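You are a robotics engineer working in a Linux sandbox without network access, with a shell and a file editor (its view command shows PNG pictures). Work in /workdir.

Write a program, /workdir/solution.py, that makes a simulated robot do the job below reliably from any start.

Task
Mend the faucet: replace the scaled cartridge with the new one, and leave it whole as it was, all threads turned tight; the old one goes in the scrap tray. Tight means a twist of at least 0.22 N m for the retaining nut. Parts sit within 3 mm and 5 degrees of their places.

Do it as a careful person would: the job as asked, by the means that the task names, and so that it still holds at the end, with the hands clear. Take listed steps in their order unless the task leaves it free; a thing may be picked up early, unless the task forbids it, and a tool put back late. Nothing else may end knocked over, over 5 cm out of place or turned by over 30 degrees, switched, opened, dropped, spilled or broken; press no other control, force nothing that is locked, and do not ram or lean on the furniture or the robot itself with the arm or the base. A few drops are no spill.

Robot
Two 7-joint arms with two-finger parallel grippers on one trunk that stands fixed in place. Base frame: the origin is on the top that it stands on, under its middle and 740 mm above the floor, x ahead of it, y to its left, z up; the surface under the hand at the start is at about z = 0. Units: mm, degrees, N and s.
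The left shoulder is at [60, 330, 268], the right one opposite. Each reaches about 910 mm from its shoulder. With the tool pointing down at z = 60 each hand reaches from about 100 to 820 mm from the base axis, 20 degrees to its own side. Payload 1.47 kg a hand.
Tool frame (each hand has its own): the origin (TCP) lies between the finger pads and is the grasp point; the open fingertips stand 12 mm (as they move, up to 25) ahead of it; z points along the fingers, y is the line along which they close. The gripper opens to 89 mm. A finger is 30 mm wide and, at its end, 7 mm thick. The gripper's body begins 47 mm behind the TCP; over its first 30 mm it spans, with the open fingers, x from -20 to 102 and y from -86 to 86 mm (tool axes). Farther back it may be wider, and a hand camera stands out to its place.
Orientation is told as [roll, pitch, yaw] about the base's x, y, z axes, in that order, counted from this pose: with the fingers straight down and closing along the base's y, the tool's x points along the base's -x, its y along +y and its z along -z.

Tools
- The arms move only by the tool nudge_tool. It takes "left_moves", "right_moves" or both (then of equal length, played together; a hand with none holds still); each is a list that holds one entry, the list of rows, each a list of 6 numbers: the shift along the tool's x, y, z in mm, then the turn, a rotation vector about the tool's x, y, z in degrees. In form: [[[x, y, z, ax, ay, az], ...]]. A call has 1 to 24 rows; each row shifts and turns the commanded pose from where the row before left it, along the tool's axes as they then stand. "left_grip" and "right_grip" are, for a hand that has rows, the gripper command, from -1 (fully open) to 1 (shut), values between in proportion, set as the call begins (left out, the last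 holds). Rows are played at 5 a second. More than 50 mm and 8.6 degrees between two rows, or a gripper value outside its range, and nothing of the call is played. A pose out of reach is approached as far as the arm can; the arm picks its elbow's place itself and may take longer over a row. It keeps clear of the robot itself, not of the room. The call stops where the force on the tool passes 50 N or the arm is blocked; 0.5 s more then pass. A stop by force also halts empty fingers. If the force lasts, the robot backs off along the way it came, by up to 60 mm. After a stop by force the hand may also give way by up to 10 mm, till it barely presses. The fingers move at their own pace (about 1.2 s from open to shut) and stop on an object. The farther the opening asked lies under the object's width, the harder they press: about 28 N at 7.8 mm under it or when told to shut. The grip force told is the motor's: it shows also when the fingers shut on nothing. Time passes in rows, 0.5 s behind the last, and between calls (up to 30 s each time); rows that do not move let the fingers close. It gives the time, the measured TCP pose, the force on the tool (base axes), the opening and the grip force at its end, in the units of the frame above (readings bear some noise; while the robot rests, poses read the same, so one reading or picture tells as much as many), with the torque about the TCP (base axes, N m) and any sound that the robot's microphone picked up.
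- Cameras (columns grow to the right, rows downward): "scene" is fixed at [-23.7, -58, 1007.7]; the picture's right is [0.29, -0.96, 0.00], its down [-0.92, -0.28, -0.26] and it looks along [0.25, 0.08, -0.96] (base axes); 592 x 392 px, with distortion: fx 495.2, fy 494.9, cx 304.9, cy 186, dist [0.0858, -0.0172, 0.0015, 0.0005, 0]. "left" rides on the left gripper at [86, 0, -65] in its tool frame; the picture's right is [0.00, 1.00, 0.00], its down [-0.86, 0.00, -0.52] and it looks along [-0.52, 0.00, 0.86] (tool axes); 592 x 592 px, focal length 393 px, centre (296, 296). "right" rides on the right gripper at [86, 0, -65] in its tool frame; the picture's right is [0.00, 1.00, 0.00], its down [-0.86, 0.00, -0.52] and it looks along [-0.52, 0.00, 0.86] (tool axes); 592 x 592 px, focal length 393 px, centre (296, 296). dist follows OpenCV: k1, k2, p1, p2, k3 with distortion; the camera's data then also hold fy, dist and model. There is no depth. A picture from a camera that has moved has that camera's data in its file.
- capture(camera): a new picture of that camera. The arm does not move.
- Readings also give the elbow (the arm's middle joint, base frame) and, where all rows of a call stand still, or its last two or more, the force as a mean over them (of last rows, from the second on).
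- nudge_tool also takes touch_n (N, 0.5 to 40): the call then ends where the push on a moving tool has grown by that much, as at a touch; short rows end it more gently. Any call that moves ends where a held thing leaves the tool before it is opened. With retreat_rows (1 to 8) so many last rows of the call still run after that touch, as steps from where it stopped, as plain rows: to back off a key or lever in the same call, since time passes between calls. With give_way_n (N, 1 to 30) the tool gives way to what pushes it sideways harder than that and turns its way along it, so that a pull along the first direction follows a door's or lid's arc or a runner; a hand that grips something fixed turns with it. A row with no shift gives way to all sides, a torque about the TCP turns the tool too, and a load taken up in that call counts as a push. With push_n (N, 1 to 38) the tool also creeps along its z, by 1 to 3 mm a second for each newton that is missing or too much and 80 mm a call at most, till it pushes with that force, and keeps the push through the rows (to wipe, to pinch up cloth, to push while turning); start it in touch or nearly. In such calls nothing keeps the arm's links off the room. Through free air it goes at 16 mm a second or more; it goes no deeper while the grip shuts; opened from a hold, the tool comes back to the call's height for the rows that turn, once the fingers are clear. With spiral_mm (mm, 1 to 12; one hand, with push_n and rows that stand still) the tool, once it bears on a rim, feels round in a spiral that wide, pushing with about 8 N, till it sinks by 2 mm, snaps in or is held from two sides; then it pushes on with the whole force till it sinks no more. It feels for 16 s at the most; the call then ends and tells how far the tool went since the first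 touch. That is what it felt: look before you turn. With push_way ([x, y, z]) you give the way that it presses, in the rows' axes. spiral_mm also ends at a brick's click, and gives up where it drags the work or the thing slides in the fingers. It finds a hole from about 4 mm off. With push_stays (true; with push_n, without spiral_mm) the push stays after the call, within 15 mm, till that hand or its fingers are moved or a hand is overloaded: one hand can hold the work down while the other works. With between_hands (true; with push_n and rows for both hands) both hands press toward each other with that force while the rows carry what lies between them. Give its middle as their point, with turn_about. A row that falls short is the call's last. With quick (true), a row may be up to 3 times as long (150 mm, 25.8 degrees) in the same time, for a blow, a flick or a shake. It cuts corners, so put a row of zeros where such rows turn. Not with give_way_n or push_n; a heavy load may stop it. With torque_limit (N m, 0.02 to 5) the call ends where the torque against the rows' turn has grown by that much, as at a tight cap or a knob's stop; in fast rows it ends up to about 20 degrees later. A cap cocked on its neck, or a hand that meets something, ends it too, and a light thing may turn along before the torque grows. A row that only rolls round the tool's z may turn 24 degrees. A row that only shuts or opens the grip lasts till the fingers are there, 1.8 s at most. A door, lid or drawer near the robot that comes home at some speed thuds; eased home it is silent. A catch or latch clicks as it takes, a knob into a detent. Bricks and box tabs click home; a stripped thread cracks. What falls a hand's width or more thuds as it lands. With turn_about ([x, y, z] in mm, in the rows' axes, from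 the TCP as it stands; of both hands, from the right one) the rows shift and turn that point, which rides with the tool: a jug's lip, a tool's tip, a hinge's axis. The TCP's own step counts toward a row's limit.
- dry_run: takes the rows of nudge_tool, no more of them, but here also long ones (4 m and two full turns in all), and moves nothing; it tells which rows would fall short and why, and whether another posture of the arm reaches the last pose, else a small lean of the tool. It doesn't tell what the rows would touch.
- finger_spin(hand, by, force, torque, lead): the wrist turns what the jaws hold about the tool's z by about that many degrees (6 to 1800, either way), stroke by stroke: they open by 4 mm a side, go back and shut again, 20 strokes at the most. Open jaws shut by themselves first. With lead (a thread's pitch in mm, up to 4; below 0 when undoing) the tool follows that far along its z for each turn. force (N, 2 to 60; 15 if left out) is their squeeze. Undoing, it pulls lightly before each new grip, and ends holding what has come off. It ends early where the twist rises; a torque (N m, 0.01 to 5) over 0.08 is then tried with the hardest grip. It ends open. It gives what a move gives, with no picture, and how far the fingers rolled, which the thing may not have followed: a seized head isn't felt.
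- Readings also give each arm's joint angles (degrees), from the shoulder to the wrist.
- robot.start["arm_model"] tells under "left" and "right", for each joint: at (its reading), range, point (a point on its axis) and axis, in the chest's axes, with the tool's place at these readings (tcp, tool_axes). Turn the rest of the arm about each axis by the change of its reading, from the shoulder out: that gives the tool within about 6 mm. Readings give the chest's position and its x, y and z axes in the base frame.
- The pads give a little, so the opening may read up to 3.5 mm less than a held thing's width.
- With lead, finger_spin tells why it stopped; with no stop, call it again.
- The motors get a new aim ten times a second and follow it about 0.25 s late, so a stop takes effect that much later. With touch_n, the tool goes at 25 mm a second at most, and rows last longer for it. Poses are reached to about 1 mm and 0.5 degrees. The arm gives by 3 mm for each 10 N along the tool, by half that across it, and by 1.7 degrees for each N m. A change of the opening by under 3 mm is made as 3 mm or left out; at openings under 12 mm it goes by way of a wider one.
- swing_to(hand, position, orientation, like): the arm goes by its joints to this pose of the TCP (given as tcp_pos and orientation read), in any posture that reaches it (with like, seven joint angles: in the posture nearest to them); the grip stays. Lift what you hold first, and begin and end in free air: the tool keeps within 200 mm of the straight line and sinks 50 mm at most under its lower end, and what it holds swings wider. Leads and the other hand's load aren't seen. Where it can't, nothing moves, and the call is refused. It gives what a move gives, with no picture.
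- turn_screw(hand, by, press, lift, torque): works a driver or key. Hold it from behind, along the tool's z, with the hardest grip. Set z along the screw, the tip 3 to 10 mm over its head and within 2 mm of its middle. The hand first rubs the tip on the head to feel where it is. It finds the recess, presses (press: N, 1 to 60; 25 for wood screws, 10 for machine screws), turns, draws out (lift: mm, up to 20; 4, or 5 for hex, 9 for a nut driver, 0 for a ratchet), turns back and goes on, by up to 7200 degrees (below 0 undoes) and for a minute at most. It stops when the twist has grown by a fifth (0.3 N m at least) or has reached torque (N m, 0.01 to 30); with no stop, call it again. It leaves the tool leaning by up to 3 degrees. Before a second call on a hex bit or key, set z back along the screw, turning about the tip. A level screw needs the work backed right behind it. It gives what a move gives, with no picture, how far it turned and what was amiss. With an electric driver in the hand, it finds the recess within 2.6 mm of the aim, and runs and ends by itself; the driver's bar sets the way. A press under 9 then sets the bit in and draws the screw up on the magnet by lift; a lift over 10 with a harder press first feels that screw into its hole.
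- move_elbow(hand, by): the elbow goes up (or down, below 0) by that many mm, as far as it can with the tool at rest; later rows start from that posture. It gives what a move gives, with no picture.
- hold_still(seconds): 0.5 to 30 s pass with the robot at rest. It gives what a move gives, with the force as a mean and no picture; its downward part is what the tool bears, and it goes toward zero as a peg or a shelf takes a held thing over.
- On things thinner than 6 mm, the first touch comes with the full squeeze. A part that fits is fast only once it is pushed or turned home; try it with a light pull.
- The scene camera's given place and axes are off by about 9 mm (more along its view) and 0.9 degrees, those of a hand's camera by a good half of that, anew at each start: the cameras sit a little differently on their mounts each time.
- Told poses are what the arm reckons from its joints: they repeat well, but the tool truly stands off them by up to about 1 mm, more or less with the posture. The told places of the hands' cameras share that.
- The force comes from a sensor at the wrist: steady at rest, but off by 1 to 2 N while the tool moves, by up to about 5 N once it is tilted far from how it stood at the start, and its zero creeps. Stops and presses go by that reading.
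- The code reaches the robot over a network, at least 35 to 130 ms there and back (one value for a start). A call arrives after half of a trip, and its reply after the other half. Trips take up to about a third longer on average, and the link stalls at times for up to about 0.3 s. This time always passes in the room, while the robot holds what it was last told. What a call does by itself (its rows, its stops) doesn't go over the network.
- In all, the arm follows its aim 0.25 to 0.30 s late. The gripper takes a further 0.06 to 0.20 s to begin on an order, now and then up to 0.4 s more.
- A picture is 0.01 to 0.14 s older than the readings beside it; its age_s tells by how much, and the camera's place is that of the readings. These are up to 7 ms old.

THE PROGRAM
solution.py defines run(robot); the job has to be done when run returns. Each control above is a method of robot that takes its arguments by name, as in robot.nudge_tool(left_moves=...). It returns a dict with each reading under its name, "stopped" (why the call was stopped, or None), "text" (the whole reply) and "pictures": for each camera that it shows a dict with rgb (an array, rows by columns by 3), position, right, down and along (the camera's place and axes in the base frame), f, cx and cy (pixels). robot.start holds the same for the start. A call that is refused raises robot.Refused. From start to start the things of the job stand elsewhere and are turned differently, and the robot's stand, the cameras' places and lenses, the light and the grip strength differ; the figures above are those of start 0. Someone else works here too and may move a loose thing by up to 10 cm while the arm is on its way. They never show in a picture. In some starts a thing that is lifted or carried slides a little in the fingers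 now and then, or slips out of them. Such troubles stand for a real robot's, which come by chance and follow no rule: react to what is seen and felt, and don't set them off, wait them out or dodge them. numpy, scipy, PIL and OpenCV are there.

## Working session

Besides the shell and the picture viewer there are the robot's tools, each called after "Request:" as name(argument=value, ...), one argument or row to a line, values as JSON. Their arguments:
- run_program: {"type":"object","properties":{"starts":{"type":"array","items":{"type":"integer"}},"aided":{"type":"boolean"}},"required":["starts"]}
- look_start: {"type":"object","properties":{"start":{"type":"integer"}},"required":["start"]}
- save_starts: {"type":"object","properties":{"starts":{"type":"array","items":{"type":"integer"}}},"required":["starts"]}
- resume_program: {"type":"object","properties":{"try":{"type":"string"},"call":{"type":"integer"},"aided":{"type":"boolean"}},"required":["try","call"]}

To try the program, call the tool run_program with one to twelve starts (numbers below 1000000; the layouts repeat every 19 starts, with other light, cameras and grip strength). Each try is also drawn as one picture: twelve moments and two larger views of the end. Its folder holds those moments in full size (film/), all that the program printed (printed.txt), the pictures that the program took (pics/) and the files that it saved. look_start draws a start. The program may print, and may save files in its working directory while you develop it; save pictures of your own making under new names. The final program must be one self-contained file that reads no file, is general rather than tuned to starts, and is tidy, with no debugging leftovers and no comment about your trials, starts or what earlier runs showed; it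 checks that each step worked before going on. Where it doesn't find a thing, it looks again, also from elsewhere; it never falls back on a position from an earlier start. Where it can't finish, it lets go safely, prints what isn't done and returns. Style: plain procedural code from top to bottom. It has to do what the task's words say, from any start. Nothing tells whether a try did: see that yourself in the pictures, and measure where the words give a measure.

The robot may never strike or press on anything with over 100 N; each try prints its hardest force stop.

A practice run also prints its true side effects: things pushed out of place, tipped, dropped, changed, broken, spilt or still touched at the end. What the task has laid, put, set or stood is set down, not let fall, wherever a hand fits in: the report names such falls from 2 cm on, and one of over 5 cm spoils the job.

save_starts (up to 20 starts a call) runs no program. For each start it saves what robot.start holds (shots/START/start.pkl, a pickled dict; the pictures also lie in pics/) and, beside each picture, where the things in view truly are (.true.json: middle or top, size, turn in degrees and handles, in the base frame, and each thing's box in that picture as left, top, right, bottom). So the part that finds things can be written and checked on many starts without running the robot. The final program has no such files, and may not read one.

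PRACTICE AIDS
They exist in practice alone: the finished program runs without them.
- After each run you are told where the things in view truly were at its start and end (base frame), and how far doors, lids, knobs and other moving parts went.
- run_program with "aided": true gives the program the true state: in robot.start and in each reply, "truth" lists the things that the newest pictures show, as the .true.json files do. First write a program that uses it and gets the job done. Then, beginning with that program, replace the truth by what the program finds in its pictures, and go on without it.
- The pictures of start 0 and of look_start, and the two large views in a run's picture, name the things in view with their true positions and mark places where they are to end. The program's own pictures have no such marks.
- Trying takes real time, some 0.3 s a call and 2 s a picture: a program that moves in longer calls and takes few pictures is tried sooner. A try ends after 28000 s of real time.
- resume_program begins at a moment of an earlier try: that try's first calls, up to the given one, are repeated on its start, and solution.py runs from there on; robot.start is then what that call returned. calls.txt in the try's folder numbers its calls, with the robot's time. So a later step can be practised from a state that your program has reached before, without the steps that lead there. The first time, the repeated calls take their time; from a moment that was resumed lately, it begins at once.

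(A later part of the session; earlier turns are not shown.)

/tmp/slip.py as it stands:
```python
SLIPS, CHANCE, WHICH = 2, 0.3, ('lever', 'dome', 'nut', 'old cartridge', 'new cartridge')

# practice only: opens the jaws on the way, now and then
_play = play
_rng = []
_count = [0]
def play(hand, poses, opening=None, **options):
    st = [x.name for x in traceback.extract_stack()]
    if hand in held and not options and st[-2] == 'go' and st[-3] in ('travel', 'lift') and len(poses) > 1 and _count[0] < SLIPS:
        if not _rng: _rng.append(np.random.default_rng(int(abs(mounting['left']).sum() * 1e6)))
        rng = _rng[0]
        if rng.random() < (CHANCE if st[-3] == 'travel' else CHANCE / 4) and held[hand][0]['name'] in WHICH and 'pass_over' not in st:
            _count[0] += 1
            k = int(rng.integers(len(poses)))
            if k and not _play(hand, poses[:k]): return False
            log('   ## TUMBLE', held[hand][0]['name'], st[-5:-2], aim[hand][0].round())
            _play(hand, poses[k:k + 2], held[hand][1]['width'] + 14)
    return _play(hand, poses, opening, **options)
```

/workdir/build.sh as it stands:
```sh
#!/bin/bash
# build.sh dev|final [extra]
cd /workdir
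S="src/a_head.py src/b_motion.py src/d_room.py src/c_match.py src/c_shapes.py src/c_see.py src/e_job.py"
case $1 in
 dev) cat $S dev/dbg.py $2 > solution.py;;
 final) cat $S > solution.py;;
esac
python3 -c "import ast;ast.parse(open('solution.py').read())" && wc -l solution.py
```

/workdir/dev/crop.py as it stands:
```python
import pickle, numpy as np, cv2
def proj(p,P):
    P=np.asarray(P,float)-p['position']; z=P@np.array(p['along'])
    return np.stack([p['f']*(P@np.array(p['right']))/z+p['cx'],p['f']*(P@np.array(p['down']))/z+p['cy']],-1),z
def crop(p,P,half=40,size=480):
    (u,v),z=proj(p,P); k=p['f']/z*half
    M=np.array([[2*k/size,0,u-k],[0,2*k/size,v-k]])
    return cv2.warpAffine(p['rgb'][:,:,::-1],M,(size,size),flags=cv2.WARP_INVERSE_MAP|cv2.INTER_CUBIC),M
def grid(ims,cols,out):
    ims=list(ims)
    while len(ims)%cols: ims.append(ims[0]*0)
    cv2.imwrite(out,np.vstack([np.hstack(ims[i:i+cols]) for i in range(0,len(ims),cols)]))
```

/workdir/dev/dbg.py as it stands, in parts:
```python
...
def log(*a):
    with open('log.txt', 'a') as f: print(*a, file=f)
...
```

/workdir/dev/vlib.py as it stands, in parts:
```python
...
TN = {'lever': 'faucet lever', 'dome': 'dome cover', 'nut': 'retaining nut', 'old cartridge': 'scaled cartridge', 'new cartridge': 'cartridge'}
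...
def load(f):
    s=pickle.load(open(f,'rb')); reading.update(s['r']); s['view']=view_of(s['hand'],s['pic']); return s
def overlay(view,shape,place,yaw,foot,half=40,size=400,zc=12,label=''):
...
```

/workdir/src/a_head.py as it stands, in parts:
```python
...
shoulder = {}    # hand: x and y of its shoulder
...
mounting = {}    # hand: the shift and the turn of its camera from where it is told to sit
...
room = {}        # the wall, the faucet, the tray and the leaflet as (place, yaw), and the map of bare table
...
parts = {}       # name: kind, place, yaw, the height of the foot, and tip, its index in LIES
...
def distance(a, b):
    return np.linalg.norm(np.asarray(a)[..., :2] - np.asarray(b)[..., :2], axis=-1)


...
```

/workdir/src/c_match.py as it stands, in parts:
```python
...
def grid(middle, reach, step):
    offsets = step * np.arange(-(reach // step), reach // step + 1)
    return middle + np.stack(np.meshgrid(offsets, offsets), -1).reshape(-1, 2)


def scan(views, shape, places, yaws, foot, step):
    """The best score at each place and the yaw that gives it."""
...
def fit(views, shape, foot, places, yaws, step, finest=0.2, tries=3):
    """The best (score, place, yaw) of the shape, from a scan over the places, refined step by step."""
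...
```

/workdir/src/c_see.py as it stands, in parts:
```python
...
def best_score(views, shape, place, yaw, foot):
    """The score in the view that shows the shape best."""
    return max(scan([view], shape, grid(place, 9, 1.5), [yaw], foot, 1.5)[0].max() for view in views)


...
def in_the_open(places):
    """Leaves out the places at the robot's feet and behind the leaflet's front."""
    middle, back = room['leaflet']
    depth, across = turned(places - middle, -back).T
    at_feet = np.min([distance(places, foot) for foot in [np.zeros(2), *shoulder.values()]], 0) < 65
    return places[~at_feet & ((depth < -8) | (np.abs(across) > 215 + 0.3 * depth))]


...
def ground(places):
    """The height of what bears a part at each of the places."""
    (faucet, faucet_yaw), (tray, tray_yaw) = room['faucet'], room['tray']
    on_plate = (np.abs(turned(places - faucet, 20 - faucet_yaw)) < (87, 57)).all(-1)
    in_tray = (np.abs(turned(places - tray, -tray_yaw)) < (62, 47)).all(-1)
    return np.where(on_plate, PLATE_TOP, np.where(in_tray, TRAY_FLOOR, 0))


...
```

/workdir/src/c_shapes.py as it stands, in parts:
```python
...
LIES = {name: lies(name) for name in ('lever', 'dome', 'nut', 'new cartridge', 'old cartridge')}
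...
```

```bash
cd /workdir && ./build.sh dev /tmp/slip.py && cat dev/slip.py && grep -n "##\|Beginning\|SLIP\|slip" runs/036_start162/log.txt | grep -v "best_score" | cut -c1-150 | tail -45; tail -5 runs/036_start162/printed.txt
```

```text
1639 solution.py

# practice only: opens the jaws on the way, now and then
_play = play
_rng = []
_count = [0]
def play(hand, poses, opening=None, **options):
    st = [x.name for x in traceback.extract_stack()]
    if hand in held and not options and st[-2] == 'go' and st[-3] in ('travel', 'lift') and len(poses) > 1 and _count[0] < SLIPS:
        if not _rng: _rng.append(np.random.default_rng(int(abs(mounting['left']).sum() * 1e6)))
        rng = _rng[0]
        if rng.random() < (CHANCE if st[-3] == 'travel' else CHANCE / 4) and held[hand][0]['name'] in WHICH and 'pass_over' not in st:
            _count[0] += 1
            k = int(rng.integers(len(poses)))
            if k and not _play(hand, poses[:k]): return False
            log('   ## TUMBLE', held[hand][0]['name'], st[-5:-2], aim[hand][0].round())
            _play(hand, poses[k:k + 2], held[hand][1]['width'] + 14)
    return _play(hand, poses, opening, **options)
207:   ## find True [('dome', [155.9, -88.8], 335, 0.0, 0)]   cpu 3.0
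216:   ## find True [('dome', [157.2, -86.6], 335, 0.0, 1)]   cpu 0.1
222:   ## sight True [('dome', [157.2, -86.6], 335, 0.0, 1)]   cpu 0.0
228:   ## grasp False [('dome', [157.2, -86.6], 335, 0.0, 1)]   cpu 0.0
236:   ## find True [('dome', [157.2, -90.3], 335, 0.0, 1)]   cpu 0.4
238:   ## sight True [('dome', [157.2, -90.3], 335, 0.0, 1)]   cpu 0.0
244:   ## grasp False [('dome', [157.2, -90.3], 335, 0.0, 1)]   cpu 0.0
253:   ## find False [('dome', [157.2, -90.3], 335, 0.0, 1)]   cpu 0.5
308:   ## find True [('dome', [218.8, -30.0], 335, 0.0, 1)]   cpu 3.1
317:   ## find True [('dome', [223.1, -27.8], 335, 0.0, 1)]   cpu 0.2
319:   ## sight True [('dome', [223.1, -27.8], 335, 0.0, 1)]   cpu 0.0
325:   ## grasp False [('dome', [223.1, -27.8], 335, 0.0, 1)]   cpu 0.0
334:   ## find True [('dome', [223.8, -28.4], 335, 0.0, 1)]   cpu 0.5
337:   ## sight True [('dome', [223.8, -28.4], 335, 0.0, 1)]   cpu 0.0
347:   ## grasp False [('dome', [223.8, -28.4], 335, 0.0, 1)]   cpu 0.0
355:   ## find True [('dome', [228.8, -20.3], 335, 0.0, 1)]   cpu 0.4
359:   ## sight True [('dome', [228.8, -20.3], 335, 0.0, 1)]   cpu 0.0
366:   ## grasp False [('dome', [228.8, -20.3], 335, 0.0, 1)]   cpu 0.0
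374:   ## find True [('dome', [228.8, -20.3], 335, 0.0, 1)]   cpu 0.3
378:   ## sight True [('dome', [228.8, -20.3], 335, 0.0, 1)]   cpu 0.0
384:   ## grasp False [('dome', [228.8, -20.3], 335, 0.0, 1)]   cpu 0.0
392:   ## find True [('dome', [230.9, -18.4], 335, 0.0, 1)]   cpu 0.5
394:   ## sight True [('dome', [230.9, -18.4], 335, 0.0, 1)]   cpu 0.0
400:   ## grasp False [('dome', [230.9, -18.4], 335, 0.0, 1)]   cpu 0.0
452:   ## find True [('dome', [224.1, -20.6], 335, 0.0, 1)]   cpu 0.3
454:   ## sight True [('dome', [224.1, -20.6], 335, 0.0, 1)]   cpu 0.0
460:   ## grasp False [('dome', [224.1, -20.6], 335, 0.0, 1)]   cpu 0.0
512:   ## find True [('dome', [221.6, -19.7], 335, 0.0, 1)]   cpu 0.3
514:   ## sight True [('dome', [221.6, -19.7], 335, 0.0, 1)]   cpu 0.0
521:   ## grasp False [('dome', [221.6, -19.7], 335, 0.0, 1)]   cpu 0.0
573:   ## find True [('dome', [217.2, -19.7], 335, 0.0, 1)]   cpu 0.2
575:   ## sight True [('dome', [217.2, -19.7], 335, 0.0, 1)]   cpu 0.0
581:   ## grasp False [('dome', [217.2, -19.7], 335, 0.0, 1)]   cpu 0.0
635:   ## find True [('dome', [214.4, -20.0], 335, 0.0, 1)]   cpu 0.2
637:   ## sight True [('dome', [214.4, -20.0], 335, 0.0, 1)]   cpu 0.0
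643:   ## grasp False [('dome', [214.4, -20.0], 335, 0.0, 1)]   cpu 0.0
697:   ## find True [('dome', [211.2, -19.7], 335, 0.0, 1)]   cpu 0.3
699:   ## sight True [('dome', [211.2, -19.7], 335, 0.0, 1)]   cpu 0.0
709:   ## grasp False [('dome', [211.2, -19.7], 335, 0.0, 1)]   cpu 0.0
763:   ## find True [('dome', [220.3, -14.1], 335, 0.0, 1)]   cpu 0.3
765:   ## sight True [('dome', [220.3, -14.1], 335, 0.0, 1)]   cpu 0.0
772:   ## grasp False [('dome', [220.3, -14.1], 335, 0.0, 1)]   cpu 0.0
818:   ## find True [('dome', [220.9, -7.8], 335, 0.0, 1)]   cpu 0.2
820:   ## sight True [('dome', [220.9, -7.8], 335, 0.0, 1)]   cpu 0.0
827:   ## grasp False [('dome', [220.9, -7.8], 335, 0.0, 1)]   cpu 0.0
Beginning anew: the dome slipped from the fingers.
Giving up: the dome does not get to its place. Not done: take the dome cover off; unscrew the retaining nut; put the old cartridge into the tray; put the new cartridge in; screw the retaining nut tight; put the dome cover on; put the lever on
```

```bash
cd /workdir && grep -n "snap\|##" runs/036_start162/log.txt | sed -n 14,60p | cut -c1-220; cat dev/sheet.py; cat dev/finds.py
```

```text
33:39    snap 10 centre_on_faucet 
34:   ## calibrate True  {'wall': ([377.3, 390.7], 406.0), 'leaflet': ([392.5, -103.5], 52.5), 'faucet': ([283.8, -209.5], 335.2), 'tray': ([421.2, -457.5], 121.2)} {'left': [3.3, -1.3, -0.4, -0.3, -0.2, -0.2], 'right': 
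36:   ## sight True [('lever', [283.8, -209.5], 335, 107.0, 0)]   cpu 0.0
40:   ## grasp True [('lever', [283.8, -209.5], 335, 107.0, 0)]   cpu 0.0
50:   ## sight True [('dome', [283.8, -209.5], 335, 88.0, 0)]   cpu 0.0
56:   ## grasp True [('dome', [283.8, -209.5], 335, 88.0, 0)]   cpu 0.0
60:   ## TUMBLE dome ['set_aside', 'stand', 'travel'] [ 320. -300.  110.]
64:72    snap 11 views_round [('cartridge', [235.0, -342.0], 0.0, -104.0, 0), ('retaining nut', [285.0, -210.0], 80.0, -25.0, 0), ('dome cover', [379.0, -340.0], 0.0, -162.0, 180), ('faucet lever', [148.0, -119.0], 0.0, 
66:76    snap 12 views_round [('cartridge', [235.0, -342.0], 0.0, -104.0, 0), ('retaining nut', [285.0, -210.0], 80.0, -25.0, 0), ('dome cover', [379.0, -340.0], 0.0, -162.0, 180), ('faucet lever', [148.0, -119.0], 0.0, 
69:81    snap 13 views_round [('cartridge', [235.0, -342.0], 0.0, -104.0, 0), ('retaining nut', [285.0, -210.0], 80.0, -25.0, 0), ('dome cover', [379.0, -340.0], 0.0, -162.0, 180), ('faucet lever', [148.0, -119.0], 0.0, 
70:   ## best_score 0.48    cpu 0.0
71:   ## find False [('dome', [329.6, -323.5], 335, 0.0, 0)]   cpu 0.6
101:106    snap 14 overview 
107:113    snap 15 overview 
113:120    snap 16 overview 
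120:128    snap 17 overview 
122:131    snap 18 overview 
124:134    snap 19 overview 
125:   ## best_score 0.49    cpu 0.0
126:   ## find True [('dome', [159.7, -90.9], 335, 0.0, 0)]   cpu 1.9
128:138    snap 20 views_round [('cartridge', [235.0, -342.0], 0.0, -104.0, 0), ('retaining nut', [285.0, -210.0], 80.0, -25.0, 0), ('dome cover', [379.0, -340.0], 0.0, -162.0, 180), ('faucet lever', [148.0, -119.0], 0.0
130:142    snap 21 views_round [('cartridge', [235.0, -342.0], 0.0, -104.0, 0), ('retaining nut', [285.0, -210.0], 80.0, -25.0, 0), ('dome cover', [379.0, -340.0], 0.0, -162.0, 180), ('faucet lever', [148.0, -119.0], 0.0
133:148    snap 22 views_round [('cartridge', [235.0, -342.0], 0.0, -104.0, 0), ('dome cover', [379.0, -340.0], 0.0, -162.0, 180), ('faucet lever', [148.0, -119.0], 0.0, -120.0, 0)]
134:   ## best_score 0.44    cpu 0.0
135:   ## find True [('dome', [158.8, -90.0], 335, 0.0, 1)]   cpu 0.1
138:   ## sight True [('dome', [158.8, -90.0], 335, 0.0, 1)]   cpu 0.0
144:   ## grasp False [('dome', [158.8, -90.0], 335, 0.0, 1)]   cpu 0.0
146:162    snap 23 views_round [('cartridge', [235.0, -342.0], 0.0, -104.0, 0), ('retaining nut', [285.0, -210.0], 80.0, -25.0, 0), ('dome cover', [379.0, -340.0], 0.0, -162.0, 180), ('faucet lever', [147.0, -118.0], 0.0
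148:166    snap 24 views_round [('cartridge', [235.0, -342.0], 0.0, -104.0, 0), ('retaining nut', [285.0, -210.0], 80.0, -25.0, 0), ('dome cover', [379.0, -340.0], 0.0, -162.0, 180), ('faucet lever', [147.0, -118.0], 0.0
151:172    snap 25 views_round [('cartridge', [235.0, -342.0], 0.0, -104.0, 0), ('retaining nut', [285.0, -210.0], 80.0, -25.0, 0), ('dome cover', [379.0, -340.0], 0.0, -162.0, 180), ('faucet lever', [147.0, -118.0], 0.0
152:   ## best_score 0.36    cpu 0.0
153:   ## find False [('dome', [158.8, -90.0], 335, 0.0, 1)]   cpu 0.5
183:197    snap 26 overview 
189:204    snap 27 overview 
195:211    snap 28 overview 
201:218    snap 29 overview 
203:221    snap 30 overview 
205:224    snap 31 overview 
206:   ## best_score 0.52    cpu 0.0
207:   ## find True [('dome', [155.9, -88.8], 335, 0.0, 0)]   cpu 3.0
209:228    snap 32 views_round [('cartridge', [235.0, -342.0], 0.0, -104.0, 0), ('retaining nut', [285.0, -210.0], 80.0, -25.0, 0), ('dome cover', [379.0, -340.0], 0.0, -162.0, 180), ('faucet lever', [147.0, -118.0], 0.0
211:232    snap 33 views_round [('cartridge', [235.0, -342.0], 0.0, -104.0, 0), ('retaining nut', [285.0, -210.0], 80.0, -25.0, 0), ('dome cover', [379.0, -340.0], 0.0, -162.0, 180), ('faucet lever', [147.0, -118.0], 0.0
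214:238    snap 34 views_round [('cartridge', [235.0, -342.0], 0.0, -104.0, 0), ('dome cover', [379.0, -340.0], 0.0, -162.0, 180), ('faucet lever', [147.0, -118.0], 0.0, -115.0, 0)]
215:   ## best_score 0.46    cpu 0.0
216:   ## find True [('dome', [157.2, -86.6], 335, 0.0, 1)]   cpu 0.1
222:   ## sight True [('dome', [157.2, -86.6], 335, 0.0, 1)]   cpu 0.0
228:   ## grasp False [('dome', [157.2, -86.6], 335, 0.0, 1)]   cpu 0.0
import sys,glob,pickle,cv2,numpy as np
# sheet.py RUN_startN nn nn ... -> /tmp/sheet.png
ims=[]
for a in sys.argv[1:]:
    if 'start' in a: d=a; continue
    f=glob.glob(f'/workdir/runs/{d}/p{int(a):02d}_*.pkl')[0]; s=pickle.load(open(f,'rb'))
    im=cv2.resize(s['pic']['rgb'][:,:,::-1],(500,500),interpolation=cv2.INTER_AREA); cv2.putText(im,d[-3:]+' '+a,(5,18),0,0.6,(0,0,255),2); ims.append(im)
while len(ims)%3: ims.append(0*ims[0])
cv2.imwrite('/tmp/sheet.png',np.vstack([np.hstack(ims[i:i+3]) for i in range(0,len(ims),3)]))
import sys,glob,re,ast
TN = {'lever': 'faucet lever', 'dome': 'dome cover', 'nut': 'retaining nut', 'old cartridge': 'scaled cartridge', 'new cartridge': 'cartridge'}
for d in sorted(glob.glob(f'runs/{sys.argv[1]}_start*')):
    T={}; last=None; sc=''; snaps=[]
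    for l in open(d+'/log.txt'):
        m=re.match(r'\d+ +snap (\d+) (\w+) (\[.*\])?',l)
        if m:
            snaps.append(m[1])
            if m[3]:
                for o in ast.literal_eval(m[3]): T[o[0]]=o[1:]
        if '## best_score' in l: sc=l.split()[2]
        m=re.match(r' +## find (\w+) (\[.*\])',l)
        if m:
            p=ast.literal_eval(m[2])[0]; t=T.get(TN[p[0]])
            key=(p[0],m[1],p[4],round(p[1][0]/5),round(p[1][1]/5))
            if key!=last: print(d[-3:],'p'+snaps[-1],m[1][0],sc,p[0][:5],p[1],p[2],int(p[3]),'tip',p[4],'| true',t)
            last=key
```

```bash
cd /workdir && python3 dev/sheet.py 036_start162 11 12 13 17 18 19
```

```text
(no output)
```

View /tmp/sheet.png

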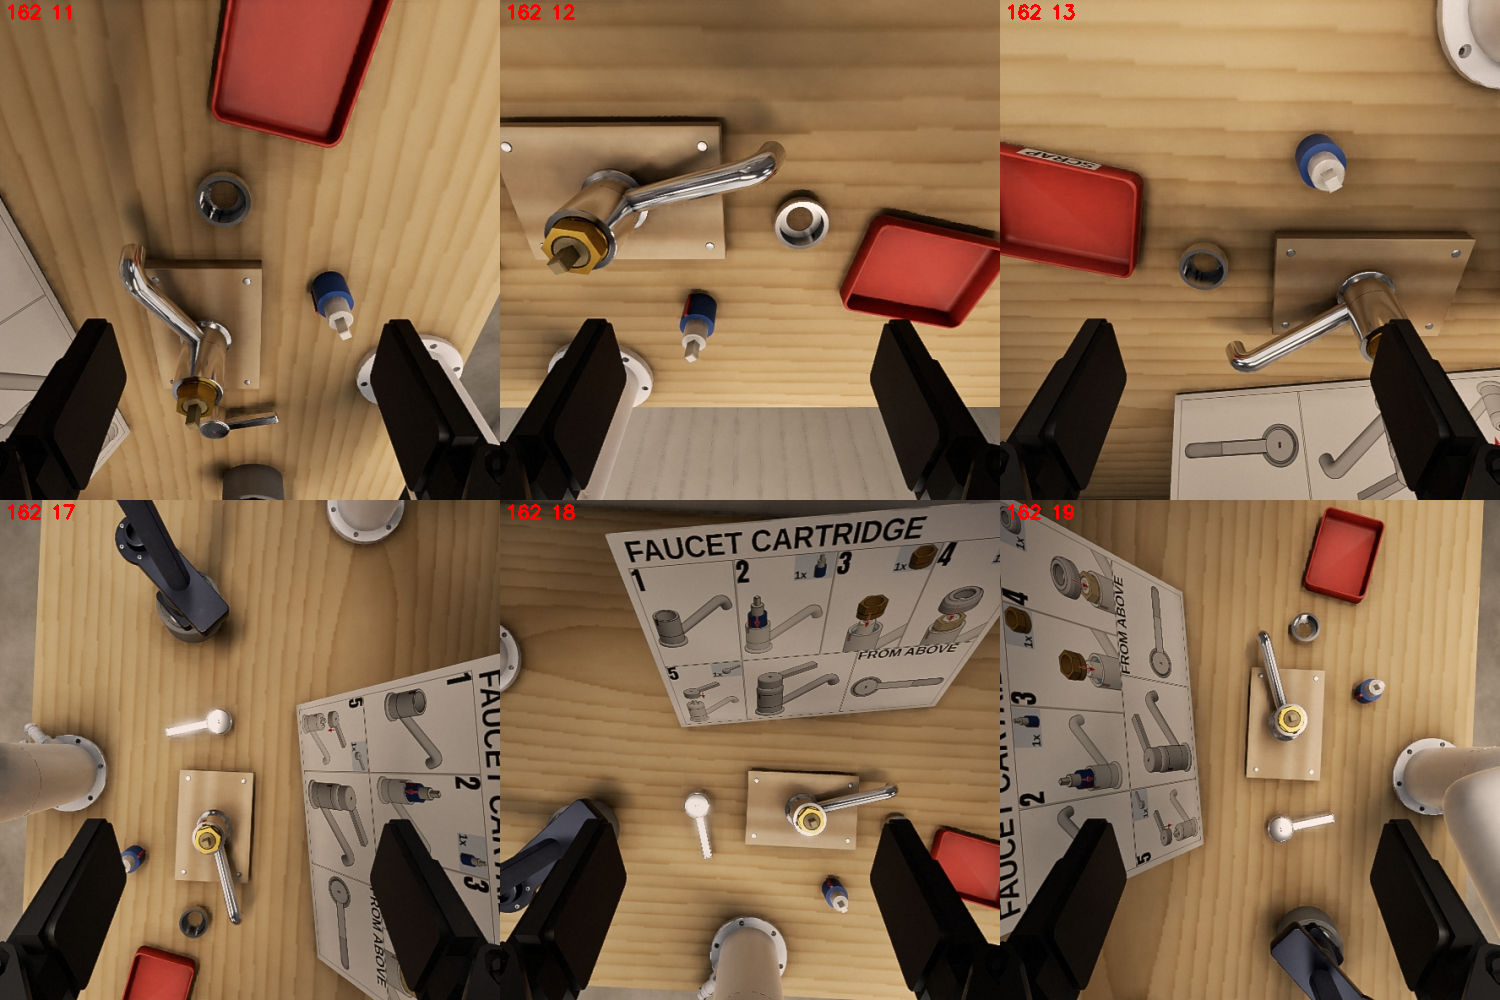

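```bash
cd /workdir && cat > /tmp/t.py <<'E'
exec(open('/workdir/dev/vlib.py').read())
shoulder.update(left=np.array([60.,330]),right=np.array([60.,-330]))
V=[]
for n in (11,12,13):
    f=glob.glob(f'runs/036_start162/p{n:02d}_*.pkl')[0]; s=pickle.load(open(f,'rb')); mounting.update(s['mounting']); s=load(f); V.append(s['view'])
room.update(s['room']); parts.update(s['parts'])
print({k:(v['place'].round(),v['foot']) for k,v in parts.items()})
ims=[]
for tip in (0,1):
  sh=LIES['dome'][tip]['shape']
  for P in ((379,-340),(329.6,-323.5)):
    r=fit(V,sh,0,grid(np.array(P,float),5,5),[0],5,0.6,1); print(tip,P,r,[round(scan([v],sh,r[1][None],[0],0,0.6)[0][0],2) for v in V], 'coarse',scan(V,sh,grid(np.array(P,float),5,5),[0],0,5)[0].max())
    if tip: ims.append(np.hstack([overlay(v,sh,r[1],0,0) for v in V]))
  pl=in_the_open(grid(parts['dome']['place'],200,5)); pl=pl[ground(pl)==0]; sc,_=scan(V,sh,pl,[0],0,5); 
  for k in range(6):
    i=sc.argmax(); print('   ',pl[i],round(sc[i],2)); sc[distance(pl,pl[i])<20]=-9
cv2.imwrite('/tmp/o.png',np.vstack(ims))
E
python3 /tmp/t.py
```

```text
{'new cartridge': (array([ 234., -340.]), 0), 'lever': (array([164., -89.]), 0), 'dome': (array([ 330., -324.]), 0), 'nut': (array([ 284., -209.]), 80), 'old cartridge': (array([ 284., -209.]), 46)}
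0 (379, -340) (np.float64(0.2866935352762361), array([ 379.9375, -331.875 ]), np.float64(0.0)) [np.float64(0.35), np.float64(0.3), np.float64(0.22)] coarse 0.22014424840042376
0 (329.6, -323.5) (np.float64(-0.13110348319183443), array([ 334.2875, -314.125 ]), np.float64(0.0)) [np.float64(-0.14), np.float64(-0.19), np.float64(-0.06)] coarse -0.17993337228748774
    [ 379.6 -333.5] 0.21
    [ 234.6 -338.5] 0.03
    [ 489.6 -523.5] 0.01
    [ 474.6 -498.5] 0.0
    [ 509.6 -513.5] 0.0
    [ 529.6 -523.5] 0.0
1 (379, -340) (np.float64(0.46587363432868595), array([ 377.125, -339.375]), np.float64(0.0)) [np.float64(0.49), np.float64(0.44), np.float64(0.47)] coarse 0.345979517265691
1 (329.6, -323.5) (np.float64(0.049529368377385634), array([ 343.975 , -315.0625]), np.float64(0.0)) [np.float64(0.1), np.float64(0.04), np.float64(0.01)] coarse -0.007310927402117903
    [ 379.6 -338.5] 0.35
    [ 339.6 -183.5] 0.11
    [ 234.6 -343.5] 0.1
    [ 369.6 -183.5] 0.1
    [ 389.6 -188.5] 0.07
    [ 359.6 -293.5] 0.05
```

View /tmp/o.png

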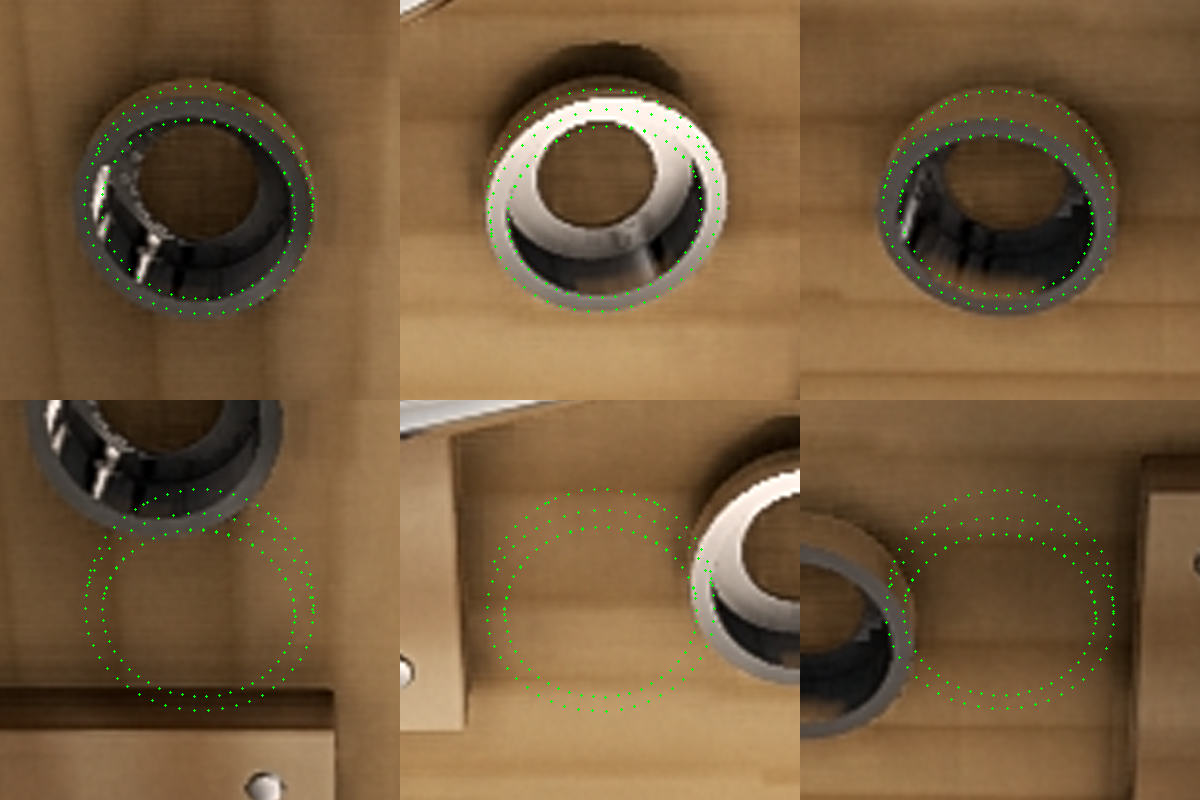

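```bash
cd /workdir && df -h . | tail -1; cat > dev/stats.py <<'E'
exec(open('/workdir/dev/vlib.py').read())
import re,ast
shoulder.update(left=np.array([60.,330]),right=np.array([60.,-330]))
out=[]
for d in sorted(sum([glob.glob(f'/workdir/runs/{r}_start*') for r in sys.argv[1:]],[])):
    snaps=[]; T={}; done=set()
    for l in open(d+'/log.txt'):
        m=re.match(r'\d+ +snap (\d+) (\w+) (\[.*\])?',l)
        if m:
            snaps=snaps+[int(m[1])] if m[2]=='views_round' else []
            if m[3]:
                for o in ast.literal_eval(m[3]): T[o[0]]=o[1:]
        m=re.match(r' +## find (\w+) (\[.*\])',l)
        if m and snaps:
            name=ast.literal_eval(m[2])[0][0]; fs=[glob.glob(f'{d}/p{n:02d}_*.pkl') for n in snaps[-3:]]; last=snaps[-1]; snaps=[]
            if not all(fs): continue
            s=pickle.load(open(fs[-1][0],'rb')); part=s['parts'][name]
            key=(name,*(part['place']//15))
            if key in done or not part['fallen']: continue
            done.add(key)
            mounting.update(s['mounting']); V=[]; tr=None
            for f in fs:
                s=load(f[0]); V.append(s['view'])
            room.update(s['room']); parts.clear(); parts.update(s['parts']); part=parts[name]
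            places=in_the_open(grid(part['place'],200,5))
            for each in parts.values():
                if each is not part: places=places[distance(places,each['place'])>33]
            feet=ground(places)
            fits=[(*fit(V,lie['shape'],foot,places[feet==foot],lie['yaws'],5,finest=0.6),foot,tip) for tip,lie in enumerate(LIES[name]) for foot in np.unique(feet)]
            sc,place,yaw,foot,tip=max(fits,key=lambda r:r[0])
            t=T.get(TN[name]); err=distance(place,t[0]) if t else 999
            if name=='lever': err=abs(err-33.5)
            sh=LIES[name][tip]['shape']; each=[scan([v],sh,place[None],[yaw],foot,0.6)[0][0] for v in V]
            print(d[-12:],last,name[:7],'OK ' if err<14 else 'BAD','mean %.2f best %.2f'%(sc,best_score(V,sh,place,yaw,foot)),np.round(each,2),'moved %d'%distance(place,part['place']),'tip',tip,'foot',foot,place.round(),'|',t,flush=True)
E
(python3 dev/stats.py 026 028 029 > /tmp/s1.txt 2>&1 &) ; timeout 560 python3 dev/stats.py 033 036 > /tmp/s2.txt 2>&1; wc -l /tmp/s1.txt /tmp/s2.txt; tail -2 /tmp/s1.txt /tmp/s2.txt
```

```text
/dev/vda        252G  6.6G   75G   9% /
   5 /tmp/s1.txt
  36 /tmp/s2.txt
  41 totaltail: option used in invalid context -- 2
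```

```bash
cd /workdir && cat /tmp/s1.txt /tmp/s2.txt | cut -c1-170; pgrep -f stats.py
```

```text
Traceback (most recent call last):
  File "/workdir/dev/stats.py", line 19, in <module>
    if key in done or not part['fallen']: continue
                          ~~~~^^^^^^^^^^
KeyError: 'fallen'
033_start151 13 lever OK  mean 0.59 best 0.61 [0.61 0.56 0.61] moved 42 tip 0 foot 0.0 [259. 149.] | ([291.0, 142.0], 0.0, -12.0, 0)
033_start151 17 lever OK  mean 0.54 best 0.59 [0.64 0.4  0.59] moved 1 tip 0 foot 0.0 [259. 150.] | ([291.0, 142.0], 0.0, -12.0, 0)
033_start154 13 lever BAD mean 0.25 best 0.36 [0.19 0.36 0.2 ] moved 130 tip 2 foot 0.0 [185. 320.] | ([215.0, 367.0], -13.0, 109.0, 90)
033_start154 15 lever BAD mean 0.35 best 0.39 [0.33 0.36] moved 107 tip 1 foot 0.0 [ 96. 191.] | ([215.0, 367.0], -13.0, 109.0, 90)
033_start154 18 lever BAD mean 0.33 best 0.42 [0.26 0.32 0.42] moved 26 tip 1 foot 4.0 [ 87. 166.] | ([215.0, 367.0], -13.0, 109.0, 90)
033_start154 21 lever BAD mean 0.31 best 0.36 [0.35 0.31 0.26] moved 92 tip 1 foot 4.0 [ 33. 122.] | ([215.0, 367.0], -13.0, 109.0, 90)
033_start154 24 lever BAD mean 0.29 best 0.32 [0.3  0.3  0.27] moved 90 tip 1 foot 4.0 [ 99. 176.] | ([215.0, 367.0], -13.0, 109.0, 90)
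033_start154 33 lever BAD mean 0.29 best 0.35 [0.32 0.21 0.34] moved 140 tip 1 foot 4.0 [121. 172.] | ([215.0, 367.0], -13.0, 109.0, 90)
033_start154 36 lever BAD mean 0.31 best 0.35 [0.33 0.24 0.37] moved 19 tip 1 foot 0.0 [149. 161.] | ([215.0, 367.0], -13.0, 109.0, 90)
033_start154 39 lever BAD mean 0.31 best 0.36 [0.3  0.29 0.34] moved 23 tip 1 foot 0.0 [161. 141.] | ([215.0, 367.0], -13.0, 109.0, 90)
033_start154 42 lever BAD mean 0.33 best 0.37 [0.34 0.35 0.3 ] moved 87 tip 1 foot 0.0 [108.  59.] | ([215.0, 367.0], -13.0, 109.0, 90)
033_start154 45 lever BAD mean 0.31 best 0.44 [0.37 0.24 0.33] moved 1 tip 1 foot 0.0 [157.  61.] | ([215.0, 367.0], -13.0, 109.0, 90)
033_start154 48 lever BAD mean 0.31 best 0.42 [0.24 0.31 0.37] moved 19 tip 1 foot 0.0 [168.  44.] | ([215.0, 367.0], -13.0, 109.0, 90)
033_start154 51 lever BAD mean 0.32 best 0.36 [0.33 0.27 0.36] moved 14 tip 1 foot 0.0 [179.  35.] | ([215.0, 367.0], -13.0, 109.0, 90)
033_start154 56 lever BAD mean 0.33 best 0.37 [0.37 0.26 0.37] moved 91 tip 1 foot 0.0 [199.  13.] | ([215.0, 367.0], -13.0, 109.0, 90)
033_start156 16 old car OK  mean 0.40 best 0.33 [0.37 0.44 0.38] moved 3 tip 0 foot 4.0 [ 200. -472.] | ([201.0, -472.0], 4.0, 144.0, 0)
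033_start156 28 lever BAD mean 0.19 best 0.41 [ 0.42  0.27 -0.11] moved 48 tip 2 foot 19.0 [ 279. -190.] | ([229.0, 90.0], 0.0, 147.0, 0)
033_start160 13 dome BAD mean 0.15 best 0.38 [ 0.15 -0.02  0.33] moved 29 tip 1 foot 19.0 [ 240. -187.] | ([215.0, -139.0], 89.0, -36.0, 0)
033_start160 16 dome BAD mean 0.21 best 0.41 [0.23 0.32 0.09] moved 64 tip 1 foot 19.0 [ 271. -131.] | ([215.0, -139.0], 89.0, -36.0, 0)
033_start160 18 dome BAD mean 0.26 best 0.49 [0.49 0.02] moved 132 tip 1 foot 19.0 [ 140. -112.] | ([215.0, -139.0], 89.0, -36.0, 0)
033_start160 21 dome BAD mean 0.17 best 0.48 [ 0.36 -0.06  0.2 ] moved 193 tip 1 foot 0.0 [ 330. -146.] | ([215.0, -139.0], 89.0, -36.0, 0)
033_start160 24 dome BAD mean 0.15 best 0.21 [0.08 0.21 0.14] moved 101 tip 1 foot 4.0 [ 402. -262.] | ([215.0, -139.0], 89.0, -36.0, 0)
033_start162 13 lever OK  mean 0.52 best 0.56 [0.55 0.39 0.62] moved 104 tip 1 foot 0.0 [264. -54.] | ([298.0, -64.0], 0.0, -17.0, 180)
033_start162 16 lever OK  mean 0.55 best 0.62 [0.62 0.49 0.54] moved 2 tip 1 foot 0.0 [216. -53.] | ([250.0, -63.0], 0.0, -18.0, 180)
033_start162 19 lever OK  mean 0.53 best 0.61 [0.47 0.61 0.53] moved 36 tip 1 foot 0.0 [176. -39.] | ([207.0, -54.0], 0.0, -28.0, 180)
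033_start162 22 lever OK  mean 0.47 best 0.52 [0.52 0.39 0.48] moved 20 tip 1 foot 0.0 [155. -48.] | ([189.0, -57.0], 0.0, -16.0, 180)
033_start162 25 lever OK  mean 0.49 best 0.58 [0.47 0.58 0.42] moved 49 tip 1 foot 0.0 [158. -49.] | ([192.0, -57.0], 0.0, -14.0, 180)
033_start162 40 lever OK  mean 0.58 best 0.67 [0.49 0.67 0.57] moved 56 tip 1 foot 0.0 [ 444. -313.] | ([479.0, -314.0], 0.0, -1.0, 180)
033_start163 13 lever OK  mean 0.52 best 0.61 [0.52 0.42 0.61] moved 92 tip 1 foot 0.0 [287. -78.] | ([267.0, -51.0], 0.0, 128.0, 180)
033_start163 16 lever OK  mean 0.61 best 0.71 [0.63 0.49 0.71] moved 1 tip 1 foot 0.0 [ 325. -109.] | ([304.0, -81.0], 0.0, 127.0, 180)
033_start163 19 lever OK  mean 0.56 best 0.63 [0.55 0.51 0.63] moved 10 tip 1 foot 0.0 [295. -82.] | ([274.0, -54.0], 0.0, 127.0, 180)
033_start163 22 lever OK  mean 0.56 best 0.64 [0.64 0.39 0.65] moved 1 tip 1 foot 0.0 [259. -49.] | ([238.0, -21.0], 0.0, 127.0, 180)
033_start163 34 lever OK  mean 0.52 best 0.63 [0.58 0.36 0.63] moved 2 tip 1 foot 0.0 [260. -42.] | ([238.0, -15.0], 0.0, 129.0, 180)
033_start163 37 lever OK  mean 0.53 best 0.67 [0.35 0.56 0.67] moved 1 tip 1 foot 0.0 [223. -10.] | ([202.0, 18.0], 0.0, 128.0, 180)
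033_start163 40 lever OK  mean 0.44 best 0.50 [0.39 0.5  0.44] moved 10 tip 1 foot 0.0 [195.  19.] | ([173.0, 46.0], 0.0, 127.0, 180)
033_start163 43 lever OK  mean 0.47 best 0.56 [0.34 0.56 0.49] moved 1 tip 1 foot 0.0 [155.  50.] | ([134.0, 79.0], 0.0, 126.0, 180)
```

```bash
cd /workdir && sed -i "s/if key in done or not part\['fallen'\]: continue/if key in done or name=='lever' or not part.get('fallen',1) or sum(k[0]==name for k in done)>3: continue/" dev/stats.py && (python3 dev/stats.py 036 033 029 028 026 > /tmp/s1.txt 2>&1 &) ; ./build.sh dev /tmp/slip.py
```

```text
1639 solution.py
```

Request:
run_program(
  starts=[167],
  aided=true,
)

```text
start 167: the program ran to its end; ended at 2932 s after 1780 calls; force stops 0; side effects: none; picture: runs/037_start167/film.png
truly, at the start (base frame, mm): cartridge middle [95.0, 72.0, 37.0], turned -107.0 degrees; dome cover middle [214.0, -139.0, 97.0], turned -25.0 degrees; faucet lever middle [245.0, -153.0, 119.0], turned -25.0 degrees; faucet scrap top [333.0, -399.0, 4.0], turned -58.0 degrees; leaflet middle [379.0, 9.0, 133.0], turned -45.0 degrees; scrap tray middle [333.0, -399.0, 13.0], turned -58.0 degrees
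truly, at the end (base frame, mm): cartridge middle [214.0, -139.0, 83.0], turned -24.0 degrees; retaining nut middle [214.0, -139.0, 91.0], turned 147.0 degrees; dome cover middle [214.0, -139.0, 97.0], turned -25.0 degrees; faucet lever middle [245.0, -153.0, 119.0], turned -25.0 degrees; scaled cartridge middle [350.0, -388.0, 41.0], turned -20.0 degrees
Beginning anew: the lever slipped from the fingers.
Beginning anew: the lever slipped from the fingers.
Beginning anew: the left elbow comes too near the wall.
Beginning anew: the left elbow comes too near the wall.
Beginning anew: the left elbow comes too near the wall.
Beginning anew: the left elbow comes too near the wall.
Beginning anew: the left elbow comes too near the wall.
Beginning anew: the left elbow comes too near the wall.
The nut is turned with 0.38 N m.
The faucet is mended.
```

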